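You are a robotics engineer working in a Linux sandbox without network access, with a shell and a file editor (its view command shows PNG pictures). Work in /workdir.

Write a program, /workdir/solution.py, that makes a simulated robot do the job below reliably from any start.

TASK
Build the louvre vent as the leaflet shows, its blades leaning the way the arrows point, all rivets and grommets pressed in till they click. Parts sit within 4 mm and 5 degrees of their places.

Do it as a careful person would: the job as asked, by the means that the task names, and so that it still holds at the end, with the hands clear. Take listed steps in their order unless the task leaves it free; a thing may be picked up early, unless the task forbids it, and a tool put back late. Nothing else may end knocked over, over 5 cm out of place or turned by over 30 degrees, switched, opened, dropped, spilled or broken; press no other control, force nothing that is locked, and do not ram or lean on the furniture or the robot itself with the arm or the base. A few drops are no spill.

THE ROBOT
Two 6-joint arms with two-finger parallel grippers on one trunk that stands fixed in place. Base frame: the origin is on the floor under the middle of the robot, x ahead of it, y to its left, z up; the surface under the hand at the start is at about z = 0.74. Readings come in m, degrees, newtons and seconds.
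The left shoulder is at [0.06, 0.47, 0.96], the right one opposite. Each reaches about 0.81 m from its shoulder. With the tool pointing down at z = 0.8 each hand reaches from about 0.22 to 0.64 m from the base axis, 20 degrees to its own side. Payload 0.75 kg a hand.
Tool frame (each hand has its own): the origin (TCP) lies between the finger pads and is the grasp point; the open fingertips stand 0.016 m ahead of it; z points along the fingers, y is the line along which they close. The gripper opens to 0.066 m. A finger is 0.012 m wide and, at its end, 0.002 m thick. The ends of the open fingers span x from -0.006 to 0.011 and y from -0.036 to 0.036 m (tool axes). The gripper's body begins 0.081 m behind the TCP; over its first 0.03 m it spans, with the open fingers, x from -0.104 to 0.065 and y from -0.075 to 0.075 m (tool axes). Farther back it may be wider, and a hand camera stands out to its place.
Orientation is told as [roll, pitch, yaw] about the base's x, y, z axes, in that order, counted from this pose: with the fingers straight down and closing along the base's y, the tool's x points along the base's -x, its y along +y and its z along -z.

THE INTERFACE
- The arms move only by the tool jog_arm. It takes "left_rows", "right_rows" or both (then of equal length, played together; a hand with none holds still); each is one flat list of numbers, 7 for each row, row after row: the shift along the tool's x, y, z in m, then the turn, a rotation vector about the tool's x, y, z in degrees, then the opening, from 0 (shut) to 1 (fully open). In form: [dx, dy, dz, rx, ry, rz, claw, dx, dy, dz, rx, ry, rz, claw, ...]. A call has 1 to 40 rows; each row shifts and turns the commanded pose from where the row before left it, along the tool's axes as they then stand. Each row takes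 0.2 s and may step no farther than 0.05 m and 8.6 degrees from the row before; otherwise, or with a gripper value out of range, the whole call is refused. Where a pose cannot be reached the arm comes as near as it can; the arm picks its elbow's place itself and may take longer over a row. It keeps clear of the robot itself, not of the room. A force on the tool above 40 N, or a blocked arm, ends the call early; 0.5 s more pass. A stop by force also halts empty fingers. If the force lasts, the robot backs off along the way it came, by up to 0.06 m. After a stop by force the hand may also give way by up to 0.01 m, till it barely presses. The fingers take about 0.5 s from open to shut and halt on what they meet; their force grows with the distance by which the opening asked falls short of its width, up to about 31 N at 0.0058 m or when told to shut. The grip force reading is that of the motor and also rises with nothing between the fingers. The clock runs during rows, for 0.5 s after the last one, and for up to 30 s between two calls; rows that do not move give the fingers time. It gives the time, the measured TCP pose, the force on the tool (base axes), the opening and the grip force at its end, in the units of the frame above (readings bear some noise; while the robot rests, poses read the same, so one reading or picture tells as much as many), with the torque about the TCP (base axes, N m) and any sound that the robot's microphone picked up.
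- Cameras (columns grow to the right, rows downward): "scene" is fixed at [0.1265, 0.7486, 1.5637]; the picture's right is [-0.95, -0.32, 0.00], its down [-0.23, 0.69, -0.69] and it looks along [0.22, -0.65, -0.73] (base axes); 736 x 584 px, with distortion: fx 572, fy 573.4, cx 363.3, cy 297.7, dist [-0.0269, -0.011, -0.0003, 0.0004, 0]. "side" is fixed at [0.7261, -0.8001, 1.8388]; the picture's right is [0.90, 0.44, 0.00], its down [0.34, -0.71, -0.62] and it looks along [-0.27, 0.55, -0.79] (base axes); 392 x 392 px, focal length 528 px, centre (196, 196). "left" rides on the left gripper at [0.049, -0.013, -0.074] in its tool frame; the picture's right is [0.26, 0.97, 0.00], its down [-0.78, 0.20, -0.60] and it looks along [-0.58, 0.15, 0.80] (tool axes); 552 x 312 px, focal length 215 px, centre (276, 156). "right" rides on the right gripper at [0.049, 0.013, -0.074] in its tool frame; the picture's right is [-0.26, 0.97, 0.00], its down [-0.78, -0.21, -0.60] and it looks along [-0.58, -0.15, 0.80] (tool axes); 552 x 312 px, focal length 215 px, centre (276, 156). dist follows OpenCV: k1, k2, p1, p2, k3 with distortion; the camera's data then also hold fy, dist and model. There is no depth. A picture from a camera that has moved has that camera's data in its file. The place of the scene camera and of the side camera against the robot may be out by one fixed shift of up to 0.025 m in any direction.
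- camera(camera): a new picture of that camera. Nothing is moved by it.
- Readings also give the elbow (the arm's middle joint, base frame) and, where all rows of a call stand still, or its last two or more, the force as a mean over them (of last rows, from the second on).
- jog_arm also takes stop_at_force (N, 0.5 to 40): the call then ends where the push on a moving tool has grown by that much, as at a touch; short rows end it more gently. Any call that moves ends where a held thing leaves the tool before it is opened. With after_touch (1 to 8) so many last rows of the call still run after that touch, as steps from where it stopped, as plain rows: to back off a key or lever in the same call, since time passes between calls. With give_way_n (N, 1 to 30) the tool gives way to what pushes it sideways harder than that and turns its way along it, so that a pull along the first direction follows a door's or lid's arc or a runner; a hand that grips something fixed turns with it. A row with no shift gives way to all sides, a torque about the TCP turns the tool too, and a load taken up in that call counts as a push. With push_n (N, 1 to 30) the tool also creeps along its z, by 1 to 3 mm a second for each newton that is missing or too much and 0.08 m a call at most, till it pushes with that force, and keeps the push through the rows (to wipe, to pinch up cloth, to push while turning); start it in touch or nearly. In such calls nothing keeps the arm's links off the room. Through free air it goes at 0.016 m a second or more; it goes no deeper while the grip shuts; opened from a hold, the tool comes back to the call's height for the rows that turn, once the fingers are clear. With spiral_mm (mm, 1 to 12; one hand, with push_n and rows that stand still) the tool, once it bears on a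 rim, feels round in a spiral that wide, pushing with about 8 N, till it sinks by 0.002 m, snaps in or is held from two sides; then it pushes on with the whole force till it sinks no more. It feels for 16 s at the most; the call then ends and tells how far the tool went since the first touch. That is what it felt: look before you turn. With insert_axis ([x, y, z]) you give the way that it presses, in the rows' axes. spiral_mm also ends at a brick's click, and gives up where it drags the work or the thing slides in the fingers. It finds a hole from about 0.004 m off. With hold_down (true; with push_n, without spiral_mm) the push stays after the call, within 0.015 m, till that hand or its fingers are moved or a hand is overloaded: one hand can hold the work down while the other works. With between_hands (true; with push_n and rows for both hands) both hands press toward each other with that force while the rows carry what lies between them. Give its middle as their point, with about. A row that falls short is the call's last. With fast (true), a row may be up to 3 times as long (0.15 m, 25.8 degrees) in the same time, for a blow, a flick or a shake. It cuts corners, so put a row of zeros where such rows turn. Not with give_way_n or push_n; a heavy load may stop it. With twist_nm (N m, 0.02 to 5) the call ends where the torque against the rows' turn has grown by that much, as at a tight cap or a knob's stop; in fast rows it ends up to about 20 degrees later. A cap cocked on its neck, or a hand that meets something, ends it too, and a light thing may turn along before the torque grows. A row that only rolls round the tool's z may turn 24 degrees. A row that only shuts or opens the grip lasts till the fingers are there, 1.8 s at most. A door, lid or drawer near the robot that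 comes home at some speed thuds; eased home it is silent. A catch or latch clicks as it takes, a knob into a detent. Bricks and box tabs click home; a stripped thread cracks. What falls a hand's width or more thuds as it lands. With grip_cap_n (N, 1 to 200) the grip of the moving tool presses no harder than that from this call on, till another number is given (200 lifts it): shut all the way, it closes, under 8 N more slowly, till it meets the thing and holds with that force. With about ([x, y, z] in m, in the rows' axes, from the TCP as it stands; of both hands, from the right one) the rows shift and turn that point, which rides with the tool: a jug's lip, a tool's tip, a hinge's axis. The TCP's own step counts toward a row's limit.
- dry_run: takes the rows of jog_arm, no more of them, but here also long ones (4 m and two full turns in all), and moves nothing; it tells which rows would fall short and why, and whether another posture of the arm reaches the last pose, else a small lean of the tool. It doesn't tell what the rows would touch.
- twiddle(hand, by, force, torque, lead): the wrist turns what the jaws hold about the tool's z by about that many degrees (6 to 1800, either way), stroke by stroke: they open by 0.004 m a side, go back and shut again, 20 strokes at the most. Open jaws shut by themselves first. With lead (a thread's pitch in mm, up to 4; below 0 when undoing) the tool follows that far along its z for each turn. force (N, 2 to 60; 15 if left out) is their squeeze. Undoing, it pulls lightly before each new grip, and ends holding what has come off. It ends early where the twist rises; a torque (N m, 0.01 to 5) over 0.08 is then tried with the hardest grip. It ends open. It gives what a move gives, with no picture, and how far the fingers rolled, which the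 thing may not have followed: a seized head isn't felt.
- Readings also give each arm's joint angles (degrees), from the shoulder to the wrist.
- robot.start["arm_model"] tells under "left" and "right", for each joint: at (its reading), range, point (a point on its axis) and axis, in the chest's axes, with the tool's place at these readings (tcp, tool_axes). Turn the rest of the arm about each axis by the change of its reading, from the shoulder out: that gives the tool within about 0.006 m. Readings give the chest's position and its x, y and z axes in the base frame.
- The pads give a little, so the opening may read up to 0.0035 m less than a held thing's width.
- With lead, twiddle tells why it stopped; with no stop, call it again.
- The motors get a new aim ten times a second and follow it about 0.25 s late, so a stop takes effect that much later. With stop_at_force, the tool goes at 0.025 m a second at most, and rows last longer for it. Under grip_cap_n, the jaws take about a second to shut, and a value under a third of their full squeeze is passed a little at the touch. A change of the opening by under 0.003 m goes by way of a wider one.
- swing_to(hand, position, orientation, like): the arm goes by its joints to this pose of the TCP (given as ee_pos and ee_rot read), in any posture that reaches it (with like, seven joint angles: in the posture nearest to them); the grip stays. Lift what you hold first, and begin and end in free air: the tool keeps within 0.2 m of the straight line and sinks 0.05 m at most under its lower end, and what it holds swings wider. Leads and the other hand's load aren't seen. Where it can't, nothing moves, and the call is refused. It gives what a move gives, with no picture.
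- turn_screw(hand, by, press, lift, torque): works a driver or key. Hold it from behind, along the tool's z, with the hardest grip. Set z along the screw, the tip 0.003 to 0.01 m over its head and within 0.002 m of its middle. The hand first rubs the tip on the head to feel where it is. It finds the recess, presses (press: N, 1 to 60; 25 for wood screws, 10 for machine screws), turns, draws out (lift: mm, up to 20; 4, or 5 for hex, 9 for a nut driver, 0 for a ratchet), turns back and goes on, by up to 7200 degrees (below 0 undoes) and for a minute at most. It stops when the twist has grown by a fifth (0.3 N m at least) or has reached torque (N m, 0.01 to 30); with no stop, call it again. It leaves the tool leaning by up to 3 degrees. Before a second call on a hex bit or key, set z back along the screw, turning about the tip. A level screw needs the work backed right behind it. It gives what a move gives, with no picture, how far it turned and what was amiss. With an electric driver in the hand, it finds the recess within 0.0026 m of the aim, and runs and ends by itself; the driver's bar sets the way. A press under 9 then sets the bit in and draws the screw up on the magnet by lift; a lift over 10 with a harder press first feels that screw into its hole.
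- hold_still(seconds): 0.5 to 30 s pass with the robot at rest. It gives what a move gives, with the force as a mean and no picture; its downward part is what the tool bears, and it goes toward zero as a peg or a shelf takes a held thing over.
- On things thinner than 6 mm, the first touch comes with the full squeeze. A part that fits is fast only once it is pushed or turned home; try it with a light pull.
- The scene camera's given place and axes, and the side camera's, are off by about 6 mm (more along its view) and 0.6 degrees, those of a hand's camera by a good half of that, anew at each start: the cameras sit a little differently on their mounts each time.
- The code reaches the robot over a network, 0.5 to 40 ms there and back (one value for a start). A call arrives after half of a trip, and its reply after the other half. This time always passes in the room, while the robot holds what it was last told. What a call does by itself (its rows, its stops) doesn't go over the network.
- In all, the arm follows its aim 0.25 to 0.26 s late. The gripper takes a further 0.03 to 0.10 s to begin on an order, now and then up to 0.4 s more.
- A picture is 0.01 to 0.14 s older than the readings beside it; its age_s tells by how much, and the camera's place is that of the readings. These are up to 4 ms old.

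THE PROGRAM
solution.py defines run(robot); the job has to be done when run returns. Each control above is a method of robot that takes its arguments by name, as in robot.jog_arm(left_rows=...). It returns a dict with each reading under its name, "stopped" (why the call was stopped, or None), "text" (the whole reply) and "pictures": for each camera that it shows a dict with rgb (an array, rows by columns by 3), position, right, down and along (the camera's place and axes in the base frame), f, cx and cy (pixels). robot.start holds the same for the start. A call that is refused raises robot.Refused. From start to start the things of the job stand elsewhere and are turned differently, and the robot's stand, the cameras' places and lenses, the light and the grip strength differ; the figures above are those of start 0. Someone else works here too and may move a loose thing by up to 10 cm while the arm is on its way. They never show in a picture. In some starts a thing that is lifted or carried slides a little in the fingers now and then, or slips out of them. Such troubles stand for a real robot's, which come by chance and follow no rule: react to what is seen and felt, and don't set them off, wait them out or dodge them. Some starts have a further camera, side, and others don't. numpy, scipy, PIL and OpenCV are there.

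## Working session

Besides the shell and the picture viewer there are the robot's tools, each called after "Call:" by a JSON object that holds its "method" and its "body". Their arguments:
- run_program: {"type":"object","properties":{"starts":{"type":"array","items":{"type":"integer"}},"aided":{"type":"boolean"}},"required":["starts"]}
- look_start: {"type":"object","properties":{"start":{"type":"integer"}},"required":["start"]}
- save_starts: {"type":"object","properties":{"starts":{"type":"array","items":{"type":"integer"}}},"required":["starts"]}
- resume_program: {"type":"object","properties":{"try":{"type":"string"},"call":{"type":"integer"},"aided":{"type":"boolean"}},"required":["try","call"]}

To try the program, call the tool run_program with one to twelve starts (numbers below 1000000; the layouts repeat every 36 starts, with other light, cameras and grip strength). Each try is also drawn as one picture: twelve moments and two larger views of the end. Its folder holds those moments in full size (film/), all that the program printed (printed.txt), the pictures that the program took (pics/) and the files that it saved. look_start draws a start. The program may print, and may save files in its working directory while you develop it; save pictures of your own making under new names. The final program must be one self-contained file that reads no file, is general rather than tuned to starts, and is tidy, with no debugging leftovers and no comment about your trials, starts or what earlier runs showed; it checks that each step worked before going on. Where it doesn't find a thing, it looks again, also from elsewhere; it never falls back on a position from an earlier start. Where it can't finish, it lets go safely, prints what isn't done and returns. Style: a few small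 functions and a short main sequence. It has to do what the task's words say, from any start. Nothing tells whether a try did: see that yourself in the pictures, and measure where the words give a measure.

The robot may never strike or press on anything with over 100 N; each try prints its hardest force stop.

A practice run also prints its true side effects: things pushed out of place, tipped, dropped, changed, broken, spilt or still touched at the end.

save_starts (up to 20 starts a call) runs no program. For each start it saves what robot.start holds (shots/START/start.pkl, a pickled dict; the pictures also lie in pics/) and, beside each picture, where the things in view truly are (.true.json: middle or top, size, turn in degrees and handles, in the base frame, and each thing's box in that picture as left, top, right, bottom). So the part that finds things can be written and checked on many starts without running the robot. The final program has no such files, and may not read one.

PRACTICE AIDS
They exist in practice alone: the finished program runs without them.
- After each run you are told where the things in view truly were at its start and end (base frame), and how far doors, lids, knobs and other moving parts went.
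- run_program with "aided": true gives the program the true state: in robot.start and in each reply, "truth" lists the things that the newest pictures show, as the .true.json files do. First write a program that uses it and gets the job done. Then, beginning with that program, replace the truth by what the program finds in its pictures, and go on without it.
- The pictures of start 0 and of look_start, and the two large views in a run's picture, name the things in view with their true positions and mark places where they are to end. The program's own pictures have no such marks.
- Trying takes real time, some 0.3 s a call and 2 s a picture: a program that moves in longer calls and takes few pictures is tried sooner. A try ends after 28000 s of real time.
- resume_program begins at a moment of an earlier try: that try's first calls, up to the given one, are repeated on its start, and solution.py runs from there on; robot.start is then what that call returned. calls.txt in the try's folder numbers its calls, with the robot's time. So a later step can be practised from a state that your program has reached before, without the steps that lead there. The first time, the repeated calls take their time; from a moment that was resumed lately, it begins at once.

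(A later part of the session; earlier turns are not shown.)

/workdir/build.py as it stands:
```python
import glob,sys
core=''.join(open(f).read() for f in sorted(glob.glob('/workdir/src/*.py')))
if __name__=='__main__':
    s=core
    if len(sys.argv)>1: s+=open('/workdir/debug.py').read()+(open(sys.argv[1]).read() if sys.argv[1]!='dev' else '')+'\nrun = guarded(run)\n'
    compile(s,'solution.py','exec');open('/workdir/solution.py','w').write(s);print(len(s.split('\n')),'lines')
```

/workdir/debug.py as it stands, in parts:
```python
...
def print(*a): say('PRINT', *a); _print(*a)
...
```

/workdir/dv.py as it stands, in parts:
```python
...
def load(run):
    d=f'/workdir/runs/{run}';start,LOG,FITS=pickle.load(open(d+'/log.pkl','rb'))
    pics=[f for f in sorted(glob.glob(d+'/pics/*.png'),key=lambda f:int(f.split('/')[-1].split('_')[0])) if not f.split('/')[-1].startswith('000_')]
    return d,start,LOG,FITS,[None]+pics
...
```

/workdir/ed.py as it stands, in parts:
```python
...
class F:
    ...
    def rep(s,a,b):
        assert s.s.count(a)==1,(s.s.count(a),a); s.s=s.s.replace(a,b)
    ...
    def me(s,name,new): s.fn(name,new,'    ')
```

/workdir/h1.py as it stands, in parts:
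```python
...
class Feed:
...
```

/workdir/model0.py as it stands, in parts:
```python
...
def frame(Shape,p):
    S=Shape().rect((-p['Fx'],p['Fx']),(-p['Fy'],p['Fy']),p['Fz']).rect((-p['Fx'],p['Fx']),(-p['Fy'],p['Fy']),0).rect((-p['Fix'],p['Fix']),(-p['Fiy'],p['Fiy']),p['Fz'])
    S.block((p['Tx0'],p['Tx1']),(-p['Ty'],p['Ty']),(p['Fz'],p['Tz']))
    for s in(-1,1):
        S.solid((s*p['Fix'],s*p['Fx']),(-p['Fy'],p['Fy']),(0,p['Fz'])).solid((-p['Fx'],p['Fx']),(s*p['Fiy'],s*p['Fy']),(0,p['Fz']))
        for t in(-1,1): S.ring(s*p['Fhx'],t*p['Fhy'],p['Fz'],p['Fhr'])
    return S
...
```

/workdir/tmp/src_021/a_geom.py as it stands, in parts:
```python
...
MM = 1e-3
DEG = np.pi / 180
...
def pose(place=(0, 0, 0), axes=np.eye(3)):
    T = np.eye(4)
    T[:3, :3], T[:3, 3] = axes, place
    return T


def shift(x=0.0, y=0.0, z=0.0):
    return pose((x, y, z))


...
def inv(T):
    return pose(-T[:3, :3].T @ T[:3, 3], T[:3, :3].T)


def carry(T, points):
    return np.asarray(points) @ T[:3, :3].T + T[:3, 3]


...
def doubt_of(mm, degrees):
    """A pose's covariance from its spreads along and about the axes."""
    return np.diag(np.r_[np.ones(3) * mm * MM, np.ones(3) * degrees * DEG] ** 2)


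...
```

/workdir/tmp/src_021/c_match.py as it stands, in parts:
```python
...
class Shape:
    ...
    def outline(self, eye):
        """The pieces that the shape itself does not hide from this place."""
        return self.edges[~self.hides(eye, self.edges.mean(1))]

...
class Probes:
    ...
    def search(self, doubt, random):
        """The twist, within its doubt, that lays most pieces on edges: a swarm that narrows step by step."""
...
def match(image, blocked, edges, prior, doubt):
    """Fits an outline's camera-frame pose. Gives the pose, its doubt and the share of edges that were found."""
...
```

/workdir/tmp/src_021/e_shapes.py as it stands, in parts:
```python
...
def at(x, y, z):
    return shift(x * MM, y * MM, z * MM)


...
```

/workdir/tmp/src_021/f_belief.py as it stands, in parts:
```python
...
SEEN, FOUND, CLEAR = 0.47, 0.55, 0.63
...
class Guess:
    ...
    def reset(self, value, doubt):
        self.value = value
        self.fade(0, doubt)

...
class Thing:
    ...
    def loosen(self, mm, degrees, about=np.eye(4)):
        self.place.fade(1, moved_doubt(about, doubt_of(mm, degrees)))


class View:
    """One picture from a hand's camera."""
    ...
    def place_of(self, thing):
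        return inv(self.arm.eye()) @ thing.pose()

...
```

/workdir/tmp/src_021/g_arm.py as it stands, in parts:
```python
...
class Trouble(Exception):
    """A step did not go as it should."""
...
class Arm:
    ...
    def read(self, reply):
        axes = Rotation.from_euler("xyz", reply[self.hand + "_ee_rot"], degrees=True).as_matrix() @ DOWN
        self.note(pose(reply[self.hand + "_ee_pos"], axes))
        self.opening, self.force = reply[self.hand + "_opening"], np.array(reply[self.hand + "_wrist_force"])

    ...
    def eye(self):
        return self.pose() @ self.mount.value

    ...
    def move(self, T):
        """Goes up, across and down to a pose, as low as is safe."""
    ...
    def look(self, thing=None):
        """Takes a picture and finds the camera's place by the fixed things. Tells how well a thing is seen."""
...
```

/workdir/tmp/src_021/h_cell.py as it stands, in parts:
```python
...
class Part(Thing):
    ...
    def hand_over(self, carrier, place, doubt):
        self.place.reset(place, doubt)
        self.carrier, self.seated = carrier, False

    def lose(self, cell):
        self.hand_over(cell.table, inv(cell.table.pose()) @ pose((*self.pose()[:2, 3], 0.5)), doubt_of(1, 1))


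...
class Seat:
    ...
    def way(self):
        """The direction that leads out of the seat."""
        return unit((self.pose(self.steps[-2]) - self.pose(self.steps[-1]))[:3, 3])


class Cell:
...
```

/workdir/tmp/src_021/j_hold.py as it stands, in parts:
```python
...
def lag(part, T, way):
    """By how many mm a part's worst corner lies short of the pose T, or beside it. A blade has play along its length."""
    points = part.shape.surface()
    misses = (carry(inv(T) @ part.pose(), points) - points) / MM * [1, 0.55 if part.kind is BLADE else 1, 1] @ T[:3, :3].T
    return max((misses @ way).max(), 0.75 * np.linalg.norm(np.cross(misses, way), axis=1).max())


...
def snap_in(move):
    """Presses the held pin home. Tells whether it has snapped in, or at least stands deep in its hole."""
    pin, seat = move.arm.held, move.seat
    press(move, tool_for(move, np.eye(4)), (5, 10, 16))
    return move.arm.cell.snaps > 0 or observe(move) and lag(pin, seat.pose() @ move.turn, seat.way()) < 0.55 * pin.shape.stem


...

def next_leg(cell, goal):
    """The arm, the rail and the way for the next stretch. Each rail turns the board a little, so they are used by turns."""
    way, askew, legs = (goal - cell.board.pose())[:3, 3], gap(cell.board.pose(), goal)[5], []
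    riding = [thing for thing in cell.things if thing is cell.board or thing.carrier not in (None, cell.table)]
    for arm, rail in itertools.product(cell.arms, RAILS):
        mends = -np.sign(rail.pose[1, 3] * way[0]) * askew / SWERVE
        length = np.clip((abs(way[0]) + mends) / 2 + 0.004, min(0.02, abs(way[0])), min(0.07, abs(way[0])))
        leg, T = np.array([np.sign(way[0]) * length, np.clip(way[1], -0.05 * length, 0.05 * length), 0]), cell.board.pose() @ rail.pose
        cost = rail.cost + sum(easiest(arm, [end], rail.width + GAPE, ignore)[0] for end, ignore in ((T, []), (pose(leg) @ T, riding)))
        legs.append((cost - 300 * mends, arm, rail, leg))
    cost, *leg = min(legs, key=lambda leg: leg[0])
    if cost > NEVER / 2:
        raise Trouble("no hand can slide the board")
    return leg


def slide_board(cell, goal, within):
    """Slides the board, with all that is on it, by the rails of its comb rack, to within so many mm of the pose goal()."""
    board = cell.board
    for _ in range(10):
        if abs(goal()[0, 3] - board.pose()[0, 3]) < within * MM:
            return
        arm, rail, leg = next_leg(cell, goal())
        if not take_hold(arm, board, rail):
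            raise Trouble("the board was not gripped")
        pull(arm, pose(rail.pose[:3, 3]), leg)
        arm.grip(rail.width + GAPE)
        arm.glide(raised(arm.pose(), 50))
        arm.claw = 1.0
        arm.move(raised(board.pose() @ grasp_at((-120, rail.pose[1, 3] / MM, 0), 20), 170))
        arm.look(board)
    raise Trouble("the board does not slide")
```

View /workdir/tmp/a.png

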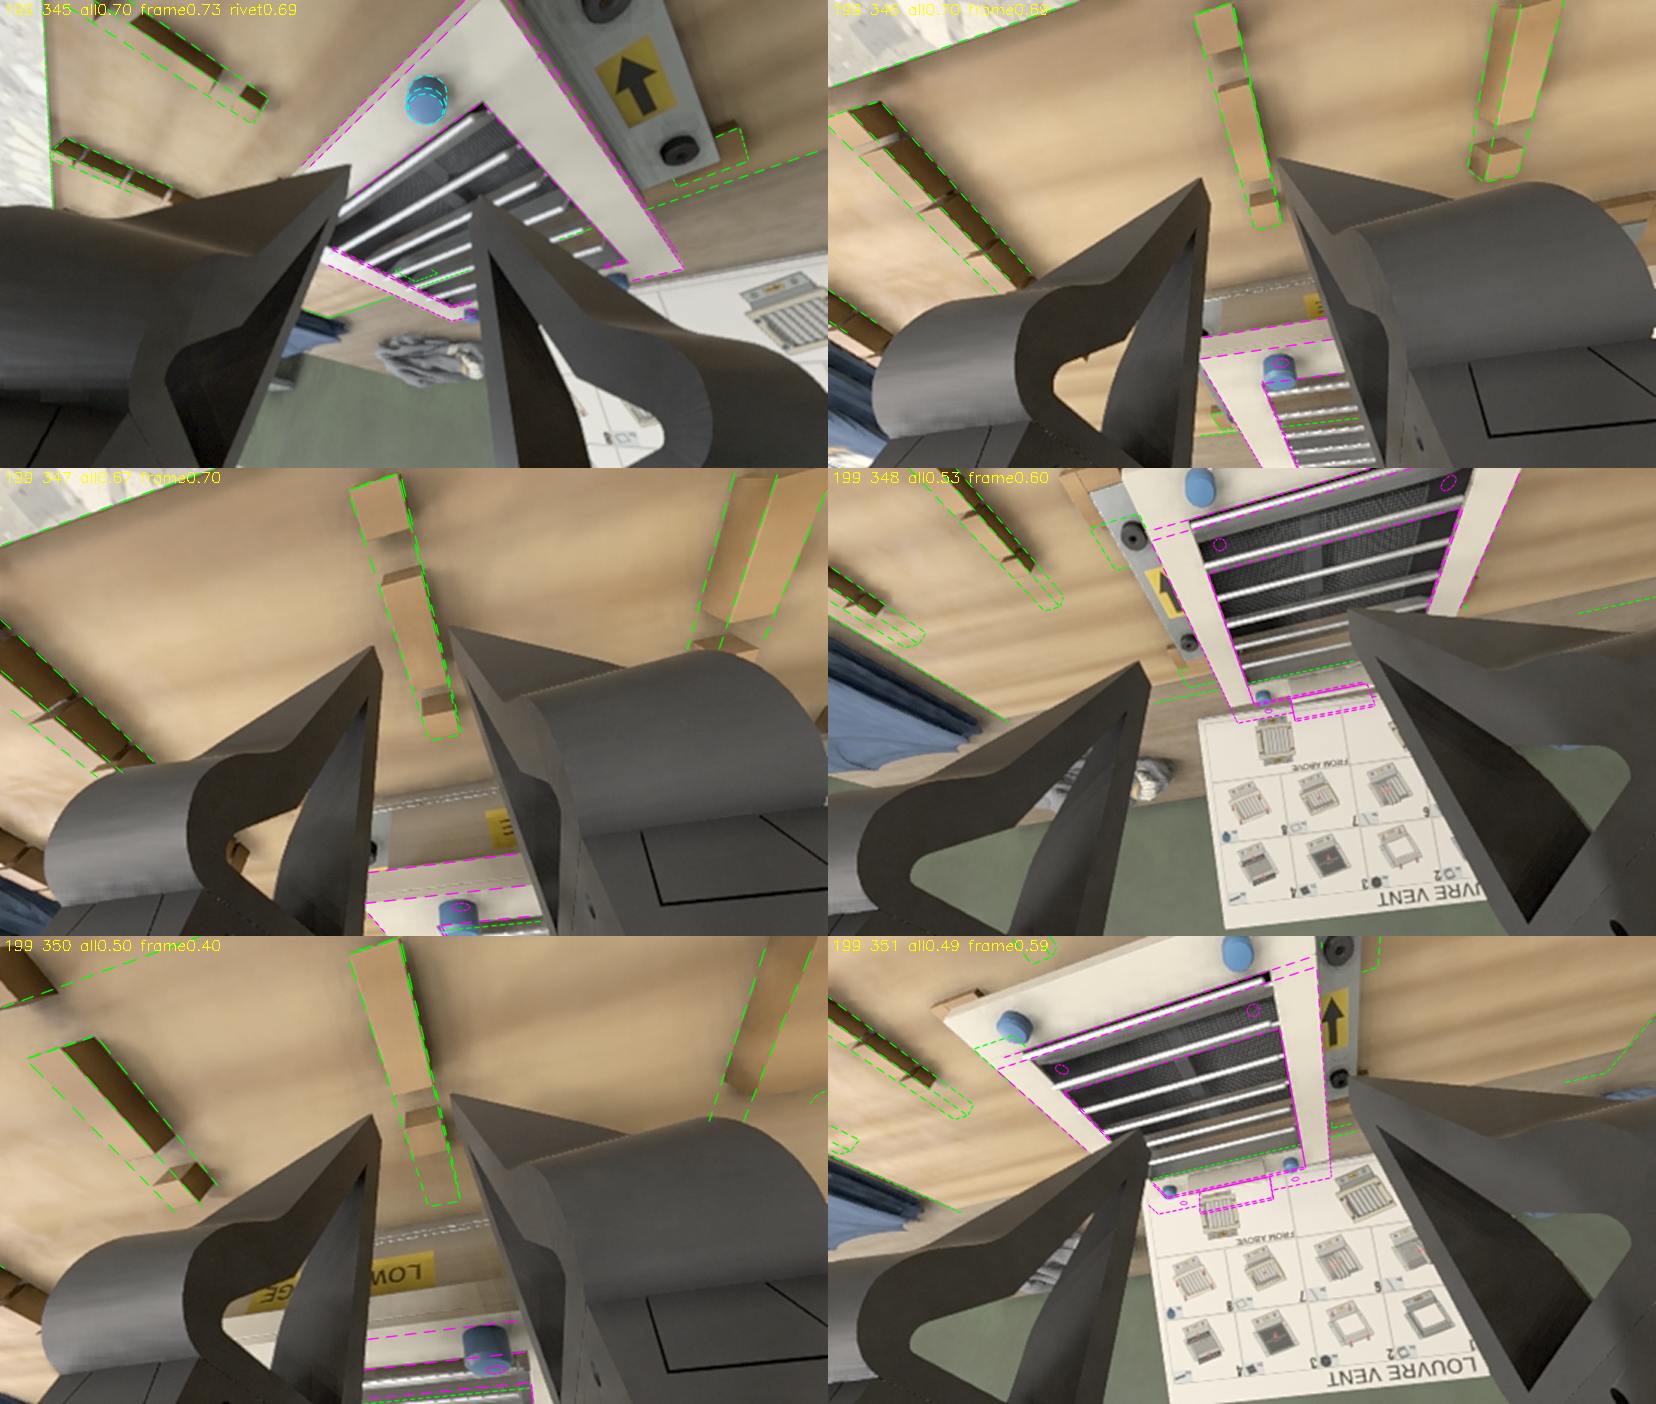

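View /workdir/runs/021_start199/film.png

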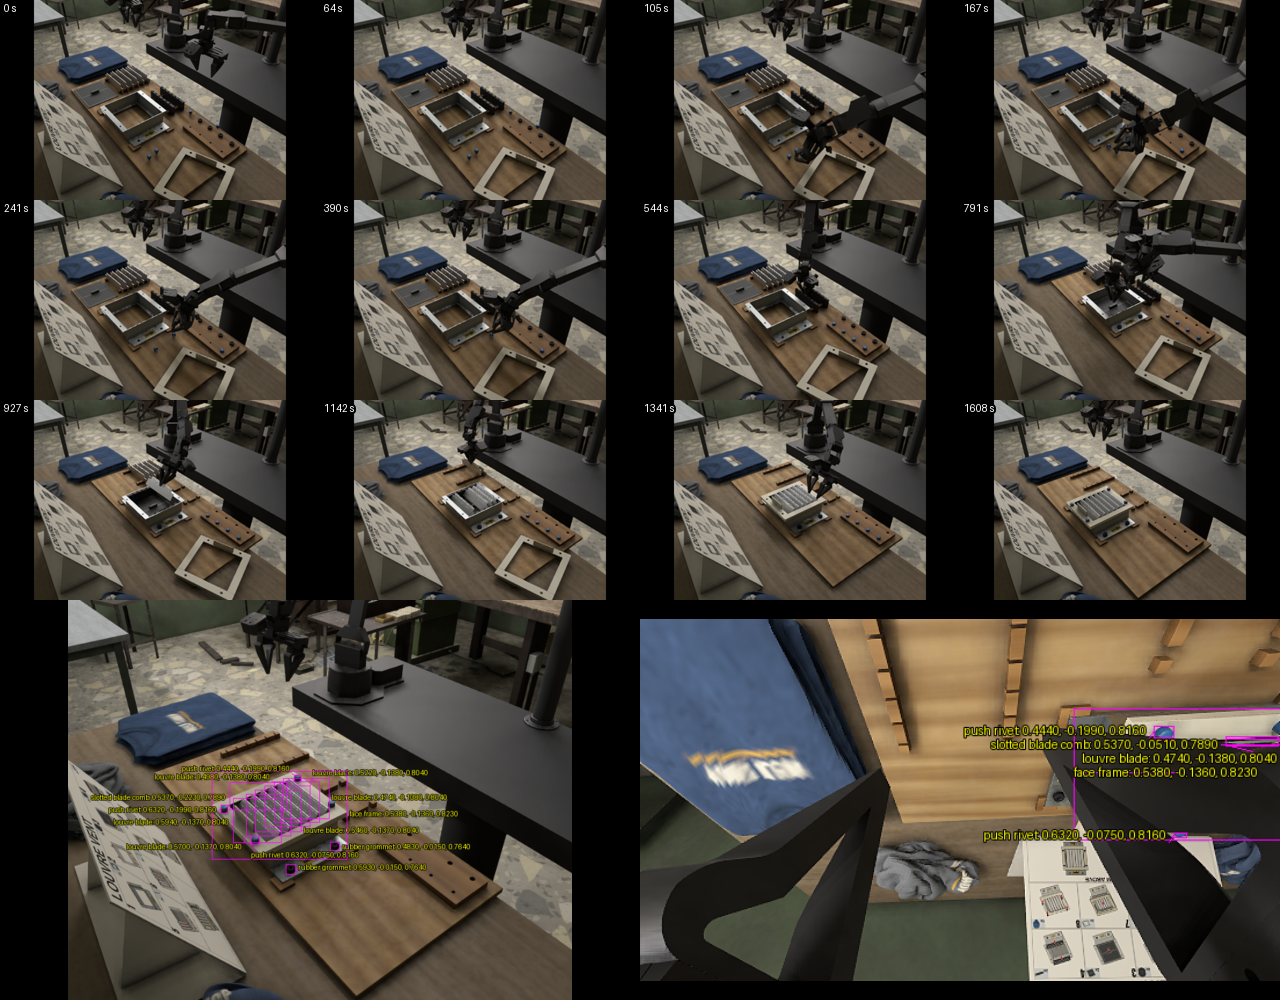

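```bash
cd /workdir; grep -n "SEEN\|CLEAR\|FOUND" src/c_match.py src/f_belief.py | head -5; for f in runs/0{17,18,19,21}_*/log.txt; do grep -A1 "^pull" $f | grep "pic" | sed "s|^|$(dirname $f | cut -c6-) |"; done | sed 's/  */ /g' > tmp/pulls.txt; wc -l tmp/pulls.txt; awk '{q=$0; sub(/.* q/,"",q); split(q,a," "); n=split(a[1],b,"/"); print b[n]+0 >= b[1]+0 ? b[n] : b[1]}' tmp/pulls.txt | sort -n | uniq -c | tr '\n' ';'; echo; grep -e "q0.[0-5]" -e WIDE tmp/pulls.txt; sed -n 95,172p src/c_match.py
```

```text
src/f_belief.py:5:SEEN, FOUND, CLEAR = 0.47, 0.55, 0.63
src/f_belief.py:113:        belief, best, lesson, bar = self.cell.belief, 0, None, SEEN
src/f_belief.py:121:            if quality > CLEAR:
192 tmp/pulls.txt
      1 0.49;      1 0.53;      1 0.58;      1 0.59;      2 0.64;      1 0.66;      2 0.67;     12 0.69;     24 0.70;     64 0.71;     58 0.72;     25 0.73;
018_start113 pic 502 r all q0.57/0.58 [-4.6 -0.9 3.5 0.1 0.6 -0.2]
018_start113 pic 505 l all q0.59/0.59 [-3.1 -0.9 3. -0.1 0.3 -0.3]
021_start199 pic 348 r all q0.53/0.53 [ 3.9 -4.8 0.7 0. -0.2 -1.5]
021_start199 pic 351 r all q0.49/0.49 [ 2.9 2.8 0.7 -0.1 -0.2 1.1]
        """Log odds of an edge at each half pixel across each piece."""
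        across = np.arange(-2 * self.reach - 1, 2 * self.reach + 2) / 2
        grid = (self.pixel[:, None, None] + np.linspace(-0.4, 0.4, 5)[:, None, None] * along[:, None, None]
                + across[:, None] * self.normal[:, None, None]).astype(np.float32).reshape(-1, len(across), 2)
        strips = cv2.remap(image, grid, None, cv2.INTER_CUBIC, borderMode=cv2.BORDER_REPLICATE).reshape(self.count, 5, -1, 3).mean(1)
        unseen = cv2.remap(blocked.view(np.uint8), grid[2::5], None, cv2.INTER_NEAREST, borderValue=1)[:, 1:-1] > 0
        strength = np.linalg.norm(strips[:, 2:] - strips[:, :-2], axis=2)
        nearby = cv2.dilate(strength, np.ones((1, 5)))
        odds = np.minimum(strength / 0.03, 6) ** 1.5 * (strength / (nearby + 1e-6)) ** 4
        return np.where(unseen, 0, np.log((0.3 + odds) / (0.6 + cv2.blur(odds, (41, 1), borderType=cv2.BORDER_REFLECT))))

    def score(self, twists, table):
        spot = np.clip(2 * (twists @ self.jacobian.T + self.reach) + 0.5, 0, 4 * self.reach).astype(int)
        return table[np.arange(self.count), spot] @ self.weight

    def search(self, doubt, random):
        """The twist, within its doubt, that lays most pieces on edges: a swarm that narrows step by step."""
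        root, stiffness = np.linalg.cholesky(doubt), np.linalg.inv(doubt)
        sight = (self.jacobian.T * self.weight) @ self.jacobian / self.weight.sum()
        swarm, blur = random.standard_normal((5000, 6)) @ root.T, self.reach / 5
        while True:
            width = 2 * int(blur) + 1
            table = cv2.GaussianBlur(cv2.dilate(self.evidence, np.ones((1, width))), (0, 0), blur + 0.3, sigmaY=1e-3)
            merit = 0.3 * self.score(swarm, table) - (0.5 if blur < 0.5 else 0.1) * (swarm @ stiffness * swarm).sum(1)
            best = swarm[np.argsort(-merit)[:200]]
            if blur < 0.5:
                return best[0]
            step = np.linalg.cholesky(np.linalg.inv(4 * stiffness + 3 * sight / blur ** 2))
            swarm, blur = np.r_[best, np.repeat(best, 6, 0) + random.standard_normal((1200, 6)) @ step.T], blur * 0.72

    def nearest_edges(self):
        """For each piece, the offset of the edge next to it and how far to trust it."""
        across = np.arange(-2 * self.reach, 2 * self.reach + 1) / 2
        belief = np.exp(self.evidence - 0.5 * (across / 1.0) ** 2) * (self.evidence > 0)
        peak = across[belief.argmax(1)]
        belief = belief * (np.abs(across - peak[:, None]) < 1.1)
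        total = belief.sum(1)
        return belief @ across / (total + 1e-9), self.weight * total / (total + 2)


def match(image, blocked, edges, prior, doubt):
    """Fits an outline's camera-frame pose. Gives the pose, its doubt and the share of edges that were found."""
    T, left, random = prior, doubt + doubt_of(0.01, 0.01), np.random.default_rng(0)
    doubt = left
    for round_ in range(5):
        probes = Probes(image, blocked, edges, T, 4)
        if probes.count < 8:
            return prior, doubt, 0.0
        if round_ < 2:
            spread = np.sqrt(np.percentile((probes.jacobian @ left * probes.jacobian).sum(1), 70))
            probes = Probes(image, blocked, edges, T, int(np.clip(3 * spread + 2, 4, 45)))
            T, left = T @ nudge(probes.search(left, random)), left / 9 + doubt_of(0.2, 0.05)
            continue
        offset, trust = probes.nearest_edges()
        weighted, stiffness = probes.jacobian.T * trust, np.linalg.inv(doubt)
        left = np.linalg.inv(stiffness + weighted @ probes.jacobian)
        T = T @ nudge(left @ (weighted @ offset + stiffness @ gap(T, prior)))
    return T, left, trust.sum() / (probes.weight.sum() + 1.5 + len(edges) / 150)


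def edge_image(rgb):
    """Log brightness and two colour ratios, in which edges weigh alike under any light."""
    red, green, blue = np.log(cv2.GaussianBlur(rgb.astype(np.float32), (0, 0), 0.6) + 14).transpose(2, 0, 1)
    return np.dstack([(red + green + blue) / 3, 1.4 * (red - blue), 1.4 * (green - (red + blue) / 2)])


def sweep(image, blocked, shape, poses):
    """Scores many camera-frame poses by how well the shape's edges run along those of the picture."""
    slope = cv2.Sobel(image, -1, 1, 0) + 1j * cv2.Sobel(image, -1, 0, 1)
    field = np.where(blocked, 0, (slope ** 2).sum(2) / ((np.abs(slope) ** 2).sum(2) + 0.3 ** 2))
    field = np.pad(cv2.GaussianBlur(field.real, (0, 0), 2) + 1j * cv2.GaussianBlur(field.imag, (0, 0), 2), 1)
    edges, scores = shape.edges[::len(shape.edges) // 150 + 1].astype(np.float32), []
    for batch in np.array_split(poses.astype(np.float32), len(poses) // 2000 + 1):
        ends = project((edges.reshape(-1, 3) @ batch[:, :3, :3].transpose(0, 2, 1) + batch[:, None, :3, 3]).reshape(len(batch), -1, 2, 3))
        column, row = np.clip(ends.mean(2) + 1.5, 0, np.add(SIZE, 1)).astype(int).transpose(2, 0, 1)
        along = (ends[:, :, 1] - ends[:, :, 0]) @ [1, -1j] + 1e-9
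        scores.append(-(field[row, column] * (along / np.abs(along)) ** 2).real.mean(1))
    return np.concatenate(scores)
```

```bash
cd /workdir; grep -e TROUBLE -e "^next_move.*rivet" -e "^cramped" -e "lined" -e "  at " runs/021_start201/log.txt | sed 's/  */ /g' | cut -c1-140 | awk '/grommet/{exit} {print}' | head -90
```

```text
next_move -> [call 41 t113] rivet left cost 0.3 lean 10>10 from [-123.1 346.6 14.4] to [-150. 189.9 14. ] final True
next_move -> [call 41 t113] rivet left cost 0.3 lean 10>10 from [-123.1 346.6 14.4] to [-150. 189.9 14. ] final True
cramped -> [call 51 t128] False [-0.5 0.2 -0.6 -0.1 0.2 0.4]
 lined [call 55 t132] [-0.4 -0. -0.2 0.1 -0. -0. ] aside [0. 0.] waist -45
 at 7 lag 7.6 [ 2.7 -3. 7.4 -0.6 -0.9 0.1] F [-1. 0. 13.]
 at 7 lag 7.8 [ 2.6 -2.2 6.5 6.5 6.7 0.1] F [-0. -0. 12.]
cramped -> [call 59 t137] False [ 3. -0.1 -2.6 -0.7 -11.3 0.5]
 lined [call 63 t141] [ 0.1 0.6 0.2 -0.2 0. -0. ] aside [-0.4 0.4] waist -44
 at 7 lag 5.7 [ 2.2 -1.8 5.6 -0.5 -0.5 0.2] F [-2. 3. 9.]
 at 7 lag 5.1 [ 2.4 -1.9 5. 0.3 0.3 -0.4] F [-0. 1. 12.]
cramped -> [call 67 t144] False [ 4.3 -0.2 -3.4 -0.6 -13.2 0.5]
 lined [call 70 t147] [-0.2 -1.2 -0.1 0.1 0.1 -0.1] aside [ 0.1 -0.8] waist -45
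 at 7 lag 4.2 [ 2.3 -2.6 4.1 -0.4 -0.7 -0.2] F [-1. 1. 8.]
 at 7 lag 0.8 [ 0.4 -0.5 -1.2 1.4 1.5 -0.2] F [ 2. -4. 2.]
 at 3 lag 1.1 [ 1. -1. 0.8 -0.1 -0.2 -0. ] F [ 3. -3. -1.]
 at 1 lag 0.6 [ 0.4 -0.4 0.6 -0.1 -0. 0. ] F [1. 0. 4.]
next_move -> [call 79 t158] rivet left cost 1.1 lean 10>10 from [-256.3 350.9 0.4] to [-150. 299.9 14. ] final True
next_move -> [call 79 t158] rivet left cost 1.1 lean 10>10 from [-256.3 350.9 0.4] to [-150. 299.9 14. ] final True
cramped -> [call 88 t175] False [ 0.8 0.1 -0.4 -0.1 -0.3 0.2]
 lined [call 92 t179] [-0.1 0. -0.5 -0.1 0.1 0.1] aside [0. 0.] waist -32
 at 7 lag 0.6 [ 0.2 -0.8 -0.7 -0.2 -0.1 0.2] F [2. 0. 3.]
 at 3 lag 0.2 [ 0.2 -0.2 -0.4 -0. -0.1 -0.3] F [ 1. -1. 2.]
 at 0 lag 0.3 [ 0.2 -0.2 -0.1 -0.1 -0. -0.4] F [ 0. -1. 3.]
next_move -> [call 99 t186] rivet left cost 0.3 lean 10>10 from [-76.9 406.3 0.2] to [-150. 354.9 14. ] final True
next_move -> [call 99 t186] rivet left cost 0.3 lean 10>10 from [-76.9 406.3 0.2] to [-150. 354.9 14. ] final True
cramped -> [call 109 t201] False [-0.4 -0.1 0.6 -0.3 -0.5 0.1]
 lined [call 114 t207] [-1. -0.3 0.2 0.1 0.1 -0.4] aside [0. 0.] waist -25
 at 7 lag 0.5 [-0.1 -0.6 0.1 0. 0.2 0.2] F [-1. -1. 3.]
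 at 3 lag 0.3 [-0.2 -0.4 0.1 0. 0.1 0.1] F [1. 0. 3.]
 at 0 lag 0.3 [-0.2 -0.4 -0.1 0.1 0. 0.1] F [ 0. -1. 7.]
next_move -> [call 121 t215] rivet left cost 27.9 lean 45>45 from [-181.7 445.3 -2. ] to [ 10. 290. 7.3] final False
next_move -> [call 121 t215] rivet left cost 27.9 lean 45>45 from [-181.7 445.3 -2. ] to [ 10. 290. 7.3] final False
cramped -> [call 130 t246] False [ 0.1 0.3 -0.1 -0.1 0.7 0.1]
 lined [call 132 t247] [-0.5 -0.1 0.8 -0.4 0.1 0. ] aside [0. 0.] waist -24
 at 0 lag 3.1 [-0.4 -1.5 3. -0.4 -0. 0.1] F [-10. 1. 6.]
 at 0 lag 3.3 [-0.1 -1.1 3.3 -0.3 -0.1 -0. ] F [-6. 0. 6.]
cramped -> [call 136 t250] False [ 0.2 0.2 0.5 -0.1 1.1 0.1]
 lined [call 138 t252] [-0.3 0.6 -0.4 0.1 -0. -0. ] aside [-0.4 0.4] waist -24
 at 1 lag 3.5 [ 0.8 -0.7 3.5 -0.2 -0.3 -0.1] F [-8. 3. 5.]
 at 1 lag 3.4 [ 1.1 -0.2 3.3 -0.4 -0.1 -0.1] F [-5. -1. 8.]
cramped -> [call 142 t255] False [-0.1 0.2 1. -0. 1.1 0.2]
 lined [call 145 t258] [ 0. -1.1 0.2 -0. 0.2 0.1] aside [ 0.1 -0.8] waist -24
 at 1 lag 3.6 [ 1.6 -0.5 3.5 -0. -0.4 0.2] F [-10. 2. 5.]
 at 1 lag 3.5 [ 1.7 -0.2 3.4 -0.2 -0.5 -0.1] F [ 4. -0. 6.]
cramped -> [call 149 t261] False [-0.3 0.3 1.6 -0.1 1.4 0.2]
 lined [call 154 t267] [ 0.9 0.4 0.4 -0.1 -0. 0.1] aside [0.6 0.8] waist -24
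 at 1 lag 3.9 [ 1.4 -0.3 3.9 -0.1 -0.5 -0. ] F [-8. 2. 6.]
 at 1 lag 3.6 [ 1.8 -0.2 3.6 -0.2 -0.3 -0.1] F [-3. 2. 8.]
TROUBLE [call 158 t270] put the rivet does not go in
cramped -> [call 161 t278] False [-1.2 0.3 2.1 -0.1 1.6 0.1]
 lined [call 163 t280] [ 0.2 -0.2 0.9 0.1 0.3 -0.1] aside [0. 0.] waist -11
 at 8 lag 1.4 [-1.7 0.1 -0.6 0. 0.3 -0.1] F [-5. -0. 2.]
 at 0 lag 1.6 [-1.4 0.4 1.6 0.1 0.2 -0.1] F [-5. 2. 9.]
next_move -> [call 178 t313] rivet left cost 29.2 lean 50>40 from [-184. 446.5 -1.7] to [ 10. 290. 7.3] final False
cramped -> [call 188 t342] False [ 1.2 -0.2 0.7 -0.4 -1.4 0.1]
 lined [call 192 t346] [-0. -0.2 -1.1 0.1 -0.1 0.1] aside [0. 0.] waist -23
 at 0 lag 2.9 [ 0.5 -0.7 2.8 -0.2 -0.3 -0. ] F [-7. 2. 4.]
 at 0 lag 3.6 [ 1.9 -0.4 3.5 0.2 -0.3 -0. ] F [-10. 2. 6.]
cramped -> [call 196 t349] False [ 1. -0.3 1.5 -0.4 -1.9 0.1]
 lined [call 199 t352] [-1. -0.2 -0.5 -0.1 0.1 -0. ] aside [-0.4 0.4] waist -23
 at 1 lag 3.9 [ 1.3 -0.6 3.8 -0.1 -0.3 -0.1] F [-9. 1. 5.]
 at 1 lag 4.6 [ 1.9 -0.5 4.5 0.4 -0.6 -0.2] F [2. 1. 6.]
cramped -> [call 203 t355] False [ 0.6 -0.3 2.2 -0.2 -1. -0.1]
 lined [call 206 t358] [-0.2 -1.1 1.4 -0. 0.1 0. ] aside [ 0.1 -0.8] waist -23
 at 1 lag 4.7 [ 2.1 -0.8 4.6 -0.1 -0.5 0.1] F [-9. 2. 6.]
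 at 1 lag 5.1 [ 2.4 -0. 4.9 0.2 -0.8 0.1] F [ 4. -0. 8.]
cramped -> [call 210 t361] False [ 0.2 -0.2 2.8 -0.1 -0. -0.2]
 lined [call 214 t365] [ 0.2 0.2 0.9 -0.1 -0. 0.1] aside [0.6 0.8] waist -23
 at 1 lag 5.2 [ 3.1 -0.8 5.1 -0.3 -0.6 -0.1] F [-11. 3. 6.]
 at 1 lag 5.4 [ 3.3 -0.3 5.2 0.1 -0.8 -0. ] F [ 5. 0. 10.]
TROUBLE [call 218 t369] put the rivet does not go in
cramped -> [call 222 t380] False [-0.3 -0.2 3. 0.1 1.9 -0.3]
 lined [call 226 t385] [-0.5 -0.7 -0.6 -0.1 0.1 -0.1] aside [0. 0.] waist -10
 at 8 lag 0.3 [ 0. -0.4 -1.3 0. -0.1 0.1] F [-4. -1. 2.]
 at 0 lag 0.6 [ 0. -0.3 0.6 0.1 -0.1 -0. ] F [-6. 0. 6.]
next_move -> [call 241 t421] rivet left cost 36.3 lean 45>45 from [-184.2 445.6 -1.1] to [ 10. 290. 7.3] final False
cramped -> [call 251 t448] False [-0.2 0. -1. -0.1 -0.1 -0.1]
 lined [call 254 t452] [-0. -0.5 0.1 0.1 -0.1 0. ] aside [0. 0.] waist -25
 at 0 lag 1.2 [ 0.4 -0.4 1.1 -0. -0.2 0.1] F [-4. 2. 4.]
next_move -> [call 259 t457] rivet left cost 6.8 lean 41>50 from [ 9.7 290.3 7.6] to [-150. 244.9 14. ] final True
cramped -> [call 270 t481] False [-0.3 -0.2 -1.3 0.1 1.8 -0.1]
 lined [call 274 t485] [ 0.1 -0. -0. -0. -0.1 -0. ] aside [0. 0.] waist -38
 at 7 lag 4.5 [ 2. -1.5 4.5 -0.3 -0.1 0. ] F [-6. 3. 7.]
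 at 7 lag 4.4 [ 2.2 -1.1 4.3 -0.5 -0.3 0.1] F [ 2. 1. 11.]
cramped -> [call 278 t489] False [-0. -0.1 -1.3 0.2 1.8 -0.2]
 lined [call 281 t492] [-0.6 0.4 -0.8 0.1 0.2 -0. ] aside [-0.4 0.4] waist -38
 at 7 lag 4.5 [ 2. -1.2 4.5 -0.2 -0.5 0.3] F [-1. 2. 4.]
 at 7 lag 4.5 [ 2.4 -1.1 4.3 -0.8 -0.5 0.2] F [ 0. 1. 10.]
cramped -> [call 285 t495] False [ 0.1 -0.1 -1.3 0.3 2.1 -0.2]
 lined [call 288 t498] [ 0.3 -0.7 0.2 0.1 0.1 0.1] aside [ 0.1 -0.8] waist -38
```

```bash
cd /workdir; cat h1.py; cat ed.py; sed -n 1,60p src/f_belief.py; cat debug.py | head -120
```

```text
# harness: a cell that is fed the pictures of a try
exec(open('dv.py').read())
import json
class Feed:
    Refused=RuntimeError
    def __init__(s,run):
        s.P={int(f.split('/')[-1].split('_')[0]):f for f in glob.glob(f'runs/{run}/pics/*.png')};s.start=pickle.load(open('shots/0/start.pkl','rb'))
    def camera(s,camera):
        j=json.load(open(s.P[s.n][:-3]+'json'));j['rgb']=cv2.imread(s.P[s.n])[:,:,::-1].copy();s.rgb=j['rgb'];return {'pictures':{camera:j}}
def view_of(cell,n,opening=.066):
    cell.robot.n=n;arm=cell.arms['right' in cell.robot.P[n]];arm.opening=opening;return View(arm)
import re
class F:
    def __init__(s,n): import glob; s.p=glob.glob(f'/workdir/src/{n}_*.py')[0] if len(n)==1 else n; s.s=open(s.p).read()
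    def __enter__(s): return s
    def __exit__(s,t,*a):
        if t is None: open(s.p,'w').write(s.s)
    def rep(s,a,b):
        assert s.s.count(a)==1,(s.s.count(a),a); s.s=s.s.replace(a,b)
    def span(s,name,indent=''):
        m=re.search(r'^%s(def|class) %s\b.*?(?=\n\n%s|\n?\Z)'%(indent,name,r'\n' if not indent else r'(?:\n|    def )'),s.s,re.S|re.M); assert m,name; return m.span()
    def fn(s,name,new,indent=''):
        a,b=s.span(name,indent)
        if not new: s.s=s.s[:a].rstrip('\n')+s.s[b:]
        else: s.s=s.s[:a]+new.strip('\n')+s.s[b:]
    def me(s,name,new): s.fn(name,new,'    ')


# ---------------------------------------------------------------- what is known, and how surely

SEEN, FOUND, CLEAR = 0.47, 0.55, 0.63
HAND_SHAPE = hand_shape()


class Belief:
    """A Kalman filter over unknowns of six numbers each: poses, and the errors of joint readings."""

    def __init__(self):
        self.guesses, self.doubt = [], np.zeros((0, 0))

    def linearise(self, function):
        T, slopes = function(), np.zeros((6, len(self.doubt)))
        for guess in self.guesses:
            value = guess.value
            guess.bump(np.arange(1, 7) * 1e-4)
            matters = np.abs(function() - T).max() > 1e-9
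            for k in range(6 * matters):
                guess.value = value
                guess.bump(np.eye(6)[k] * 1e-5)
                slopes[:, guess.slot.start + k] = gap(T, function()) / 1e-5
            guess.value = value
        return T, slopes

    def update(self, slopes, before, change, after):
        """Takes in that a pose with these slopes moved by change, and its doubt from before to after."""
        gain = self.doubt @ slopes.T @ np.linalg.inv(before)
        self.doubt = self.doubt - gain @ (before - after) @ gain.T
        self.doubt = (self.doubt + self.doubt.T) / 2
        for guess in self.guesses:
            guess.bump(gain[guess.slot] @ change)

    def measure(self, function, T, noise):
        """Takes in that the pose function() was found to be T."""
        prior, slopes = self.linearise(function)
        before = slopes @ self.doubt @ slopes.T + doubt_of(0.2, 0.1)
        share = before @ np.linalg.inv(before + noise)
        self.update(slopes, before, share @ gap(prior, T), before - share @ before)

    def widened(self, slack):
        """The doubt if some guesses had shifted unnoticed, each within its slack."""
        doubt = self.doubt.copy()
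        for guess, more in slack:
            doubt[guess.slot, guess.slot] += more
        return doubt


class Guess:
    def __init__(self, belief, value, doubt):
        self.belief, self.slot = belief, slice(len(belief.doubt), len(belief.doubt) + 6)
        belief.guesses.append(self)
        belief.doubt = np.pad(belief.doubt, (0, 6))
        self.reset(value, doubt)

    def reset(self, value, doubt):
        self.value = value
        self.fade(0, doubt)


def wrap(degrees, period=360):
    return (degrees + period / 2) % period - period / 2


# ================================================================ development hooks
import pickle, time, traceback
np.set_printoptions(precision=1, suppress=True, linewidth=220)
LOG, TXT, FITS, NP, CAP = [], [], [], [0], 2700
def say(*a):
    TXT.append(' '.join(str(x) for x in a))
def show6(e): return np.r_[e[:3] * 1e3, e[3:] / DEG].round(1)
class Spy:
    def __init__(s, robot): s.r = robot; s.start = robot.start; s.Refused = robot.Refused; s.n = 0; s.truth = robot.start.get('truth'); s.t = 0
    def __getattr__(s, name):
        def call(**k):
            s.n += 1
            if s.t > CAP: raise SystemError('time cap')
            try: r = getattr(s.r, name)(**k)
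            except s.r.Refused as e: say('REFUSED', s.n, name, e); LOG.append((name, k, str(e))); raise
            LOG.append((name, k, {a: (b if a != 'pictures' else {c: {u: v for u, v in p.items() if u != 'rgb'} for c, p in b.items()}) for a, b in r.items()}))
            s.t = r.get('t', s.t)
            if name == 'camera': NP[0] += 1; s.truth = r.get('truth')
            else:
                extra = [l for l in r['text'].split('\n') if not l.startswith(('t:', 'left_', 'right_', 'chest', 'left joints', 'right joints'))]
                if extra or r['stopped']: say(f'  ! call {s.n} t{s.t}', r['stopped'], ' | '.join(extra)[:300])
            return r
        return call
_fit, _match, _view, QS = View.fit, match, View.__init__, []
def match(*a):
    r = _match(*a); QS.append(r[2]); return r
def view_init(self, arm): _view(self, arm); self.number = NP[0]
View.__init__ = view_init
_sees, NAME = View.sees, ['all']
def sees(self, thing, *slack):
    NAME[0] = thing.name; r = _sees(self, thing, *slack); NAME[0] = 'all'; return r
View.sees = sees
def fit(self, outline, function, loose=(), *more):
    QS.clear(); a = function(); ok = _fit(self, outline, function, loose, *more); b = function(); name = NAME[0]
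    wide = ok and len(QS) > 1 and QS[1] > max(0.6, QS[0] + 0.11); q = QS[1] if wide else QS[0]
    FITS.append((self.number, self.arm.hand, name, q, a, b, self.arm.opening, self.arm.mount.value, None))
    if q > 0: say(f'    pic {self.number} {self.arm.hand[0]} {name} ' + ('WIDE ' if wide else '') + 'q' + '/'.join(f'{x:.2f}' for x in QS), show6(gap(a, b)))
    return ok
View.fit = fit
_best = View.best_of
def best_of(self, shape, poses, doubt):
    q, T = _best(self, shape, poses, doubt)
    if len(poses) > 1: say(f'    best pic {NP[0]} q{q:.2f}', None if T is None else (T[:3, 3] * 1e3, T[:3, 2].round(1), round(heading(T[:3, 0]))))
    return q, T
View.best_of = best_of
SPY = []
def stamp(): return f'[call {SPY[0].n} t{SPY[0].t:.0f}]'
def traced(name, before=None, after=None):
    f = globals()[name]
    def g(*a, **k):
        if before: say(name, stamp(), before(*a, **k))
        try: r = f(*a, **k)
        except Trouble as e:
            if not hasattr(e, 'told'): e.told = 1; say('TROUBLE', stamp(), name, e)
            raise
        if after: say(name + ' ->', stamp(), after(r, *a, **k))
        return r
    globals()[name] = g
def lean_of(T): return round(np.arccos(np.clip(-T[2, 2], -1, 1)) / DEG)
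traced('next_move', None, lambda m, cell, part, seats, *u: f'{part.name} NO PLAN' if m.arm is None else f'{part.name} {m.arm.hand} cost {m.cost:.1f} lean {lean_of(part.pose() @ m.grasp.pose)}>{lean_of(m.seat.pose() @ m.turn @ m.grasp.pose)} from {(inv(cell.board.pose()) @ part.pose())[:3, 3] * 1e3} to {m.seat.place[:3, 3] * 1e3} final {m.seat in seats}')
traced('take_hold', None, lambda r, arm, thing, grasp: f'{r} {thing.name} opening {arm.opening * 1e3:.1f} err {show6(gap(thing.pose() @ grasp.pose, arm.pose()))} q {arm.q / DEG}')
traced('seek', lambda cell, *p: p[0].name, lambda r, cell, *p: [((inv(cell.board.pose()) @ x.pose())[:3, 3] * 1e3).round().tolist() + [round(float(x.pose()[2, 2]), 1), round(heading(x.pose()[:3, 0]))] for x in p])
traced('next_leg', None, lambda r, cell, goal: f'{r[0].hand} rail {r[1].pose[:3, 3] * 1e3} leg {r[2] * 1e3} left {show6(gap(cell.board.pose(), goal))}')
traced('pull', None, lambda r, arm, hold, way: f'{way * 1e3} F {arm.force}')
traced('slide_board', None, lambda r, cell, goal, w: f'{show6(gap(cell.board.pose(), goal()))} board {cell.board.pose()[:3,3]*1e3} {heading(cell.board.pose()[:3,0]):.1f}')
traced('sits', None, lambda r, move, part, *w: f'{r} {part.name} {show6(gap(move.seat.pose() @ move.turn, part.pose()))}')
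traced('orient', None, lambda r, cell, thing, mark: f'{thing.name} {heading(thing.pose()[:3,0]):.0f}')
traced('identify', lambda cell, pin, p: carry(inv(cell.board.pose()), p) * 1e3, lambda r, cell, pin, p: f'{r}')
traced('thumb', lambda *a: '')
traced('cramped', None, lambda r, move: f'{r} {show6(gap(move.grasp.pose, inv(move.arm.held.place.value)))}')
for n in ('pick', 'put', 'press', 'find_housing', 'bring', 'slide_board'): traced(n)
for n in ('recover', 'put_back', 'lower_blindly'): traced(n, lambda *a: '')
_lag, _advance, _odds, MOVE = lag, advance, View.odds, []
def miss_of(move, step):
    A, B = move.seat.pose(step), move.arm.held.pose() @ inv(move.turn); R = move.seat.carrier.pose()[:3, :3]
    return np.r_[(B - A)[:3, 3] @ R * 1e3, A[:3, :3] @ gap(A, B)[3:] @ R / DEG].round(1)
def lag(part, T, way):
    r = _lag(part, T, way); move, step = MOVE
    if move.arm.held is None: say(f'  sitlag {r:.1f}'); return r
    if np.abs(T - move.seat.pose() @ move.turn).max() < 1e-9 and np.abs(step - np.eye(4)).max() > 1e-4: say(f'  nosnap lag {r:.1f}'); return r
    say(f'  at {np.linalg.norm(step[:3, 3]) * 1e3:.0f} lag {r:.1f}', miss_of(move, step), 'F', move.arm.force.round()); return r
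def advance(move, step):
    aside = step @ inv(move.seat.steps[1])
    if abs(aside[2, 3]) < 1e-5 and np.abs(aside[:3, 3]).max() < 0.0022 and np.abs(aside[:3, :3] - np.eye(3)).max() < 1e-4:
        say('  lined', stamp(), miss_of(move, move.seat.steps[0]), 'aside', aside[:2, 3] * 1e3, 'waist', round(heading(move.arm.pose()[:3, 3] - SHOULDERS[move.arm.hand])))
    MOVE[:] = move, step; return _advance(move, step)
def odds(self, thing, turned):
    r = _odds(self, thing, turned)
    if r > 11 or not isinstance(thing.shape, Pin): say(f'    odds pic {self.number} {r:.1f} q{QS[-1]:.2f}', (inv(self.cell.board.pose()) @ turned)[:3, 3] * 1e3, turned[2, 2].round(1), round(heading(turned[:3, 2])))
    return r
View.odds = odds
def truth_of(cell, thing, centre):
    p = carry(thing.pose(), np.array(centre) * MM)
    T = [t for t in cell.robot.truth or [] if thing.name in t['name']]
    if T:
        t = min(T, key=lambda t: np.linalg.norm(t['centre'] - p)); say('  truth', thing.name, (t['centre'] - p) * 1e3, t['yaw'], t['tilt'])
_strays = strays
def strays(view, pin):
    r = list(_strays(view, pin)); B = inv(view.cell.board.pose())
    say(f'  strays pic {view.number}', [(carry(B, p) * 1e3).round().astype(int).tolist() for p in r][:9], 'TRUE', [(carry(B, t['centre']) * 1e3).round().astype(int).tolist() + [t['tilt']] for t in view.cell.robot.truth or [] if pin.name in t['name']])
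    return r
_print = print
def print(*a): say('PRINT', *a); _print(*a)
def guarded(main):
    def run(robot):
        t0 = time.process_time(); spy = Spy(robot); SPY[:] = [spy]
        try: main(spy)
        except Exception: say(traceback.format_exc()[-900:]); print(traceback.format_exc()[-120:])
        open('log.txt', 'w').write('\n'.join(TXT) + '\n')
        pickle.dump(({k: v for k, v in robot.start.items() if k != 'pictures'}, LOG, FITS), open('log.pkl', 'wb'))
        print('calls', spy.n, 'pics', NP[0], 'sim', spy.t, 'cpu', round(time.process_time() - t0))
    return run
```

```bash
cd /workdir; export OMP_NUM_THREADS=1; cat dv.py | head -30; python3 - <<'E'
from ed import F
with F('f') as f:
    f.me('locate','''
    def scene(self):
        """The outline of all the landmarks and the pins that sit in them, in the board's frame."""
        things = self.cell.landmarks + [pin for pin in self.cell.grommets + self.cell.rivets if pin.seated]
        return np.concatenate([carry(inv(self.cell.board.pose()) @ thing.pose(), self.outline(thing, thing.pose())) for thing in things])

    def locate(self):
        """Learns where the camera is from the whole scene at once."""
        self.located = self.fit(self.scene(), lambda: self.place_of(self.cell.board), [(self.arm.flex, doubt_of(5, 1))]) > 0
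        return self.located
''')
with F('j') as f:
    f.rep('''def next_leg(cell, goal):''','''def catch_up(arm, leg):
    """Looks how far the board has come along a leg, as the fingers may have slid on the rail."""
    def quality(T):
        return match(view.image, view.blocked, scene, inv(arm.eye()) @ T, doubt_of(3, 0.7))[2]

    board, view = arm.cell.board, View(arm)
    scene, places = view.scene(), [pose(-leg * share) @ board.pose() for share in np.linspace(0, 1, 11)]
    if quality(places[0]) < CLEAR:
        board.place.value = inv(board.carrier.pose()) @ max(places, key=quality)
        board.loosen([4, 2, 0.1], [0.02, 0.02, 0.5])
    view.locate()


def next_leg(cell, goal):''')
    f.rep('''        arm.look(board)
    raise Trouble("the board does not slide")''','''        catch_up(arm, leg)
    raise Trouble("the board does not slide")''')
    f.rep('lag(pin, seat.pose() @ move.turn, seat.way()) < 0.55 * pin.shape.stem','lag(pin, seat.pose() @ move.turn, seat.way()) < 3.5')
E
python3 build.py dev; cat > h3.py <<'E'
exec(open('h1.py').read())
import time
def trial(run,n,leg,framed,off=0):
    d,start,LOG,FITS,pics=load(run)
    fit=[f for f in FITS if f[0]==n and f[2]=='all'][0]
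    cell=Cell(Feed(run));cell.robot.n=n;arm=cell.arms[fit[1]=='right'];arm.mount.reset(fit[7],doubt_of(.3,.05));arm.opening=fit[6]
    arm.offsets.reset(np.zeros(6),np.eye(6)*(0.05*DEG)**2)
    View(arm)
    cell.table.place.reset(shift(off*MM)@arm.eye()@fit[4],doubt_of(.3,.05));cell.board.loosen([2.5,2.5,.1],[.02,.02,1.2])
    if framed:
        cell.frame.hand_over(cell.housing,at(0,0,53),doubt_of(.5,.2));cell.landmarks[2:]=[cell.frame]
        for c in cell.combs+cell.blades+cell.grommets+[cell.screen]: c.lose(cell)
    scene=View(arm).scene();view=View(arm);b=cell.board.pose();leg=np.array([leg,0,0])*MM
    t=time.time();print(run,n,[round(match(view.image,view.blocked,scene,inv(arm.eye())@pose(-leg*s)@b,doubt_of(3,.7))[2],2) for s in np.linspace(0,1,11)],round(time.time()-t,1))
    catch_up(arm,leg);print('  moved',(cell.board.pose()-b)[:3,3]*1e3)
trial('021_start199',348,69,True)
import re
for run in ('021_start198','021_start193','021_start200','021_start203'):
    L=open(f'runs/{run}/log.txt').read().split('\n')
    for i,l in enumerate(L):
        if l.startswith('pull'):
            leg=float(re.search(r'\] \[\s*(\S+)',l).group(1));n=int(L[i+1].split()[1])
            trial(run,n,leg,leg>0);trial(run,n,leg,leg>0,leg*.6)
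E
python3 h3.py
```

```text
import pickle,glob,json,sys,time,build
exec(build.core)
np.set_printoptions(precision=2,suppress=True,linewidth=200)
_d=open('/workdir/dev.py').read();exec(_d[_d.index('def campose'):])
def load(run):
    d=f'/workdir/runs/{run}';start,LOG,FITS=pickle.load(open(d+'/log.pkl','rb'))
    pics=[f for f in sorted(glob.glob(d+'/pics/*.png'),key=lambda f:int(f.split('/')[-1].split('_')[0])) if not f.split('/')[-1].startswith('000_')]
    return d,start,LOG,FITS,[None]+pics
def rgb_of(f): return cv2.imread(f)[:,:,::-1].copy()
def aims(LOG):
    A={}
    for n,(name,k,r) in enumerate(LOG):
        if isinstance(r,str): continue
        if name=='swing_to': A[k['hand']]=pose(k['position'],Rotation.from_euler('xyz',k['orientation'],degrees=True).as_matrix()@DOWN)
        for h in('left','right'):
            for row in np.reshape(k.get(h+'_rows',[]),(-1,7)): A[h]=A[h]@nudge(np.r_[row[:3],row[3:6]*DEG])
        yield n+1,name,k,r,dict(A)
1755 lines
021_start199 348 [np.float64(0.23), np.float64(0.22), np.float64(0.22), np.float64(0.24), np.float64(0.22), np.float64(0.23), np.float64(0.25), np.float64(0.23), np.float64(0.22), np.float64(0.22), np.float64(0.2)] 1.0
  moved [-41.4  -0.   -0. ]Traceback (most recent call last):
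  File "/workdir/h3.py", line 23, in <module>
    trial(run,n,leg,leg>0);trial(run,n,leg,leg>0,leg*.6)
    ~~~~~^^^^^^^^^^^^^^^^^
  File "/workdir/h3.py", line 8, in trial
    View(arm)
    ~~~~^^^^^
  File "<string>", line 560, in __init__
  File "<string>", line 9, in camera
KeyError: 46
```

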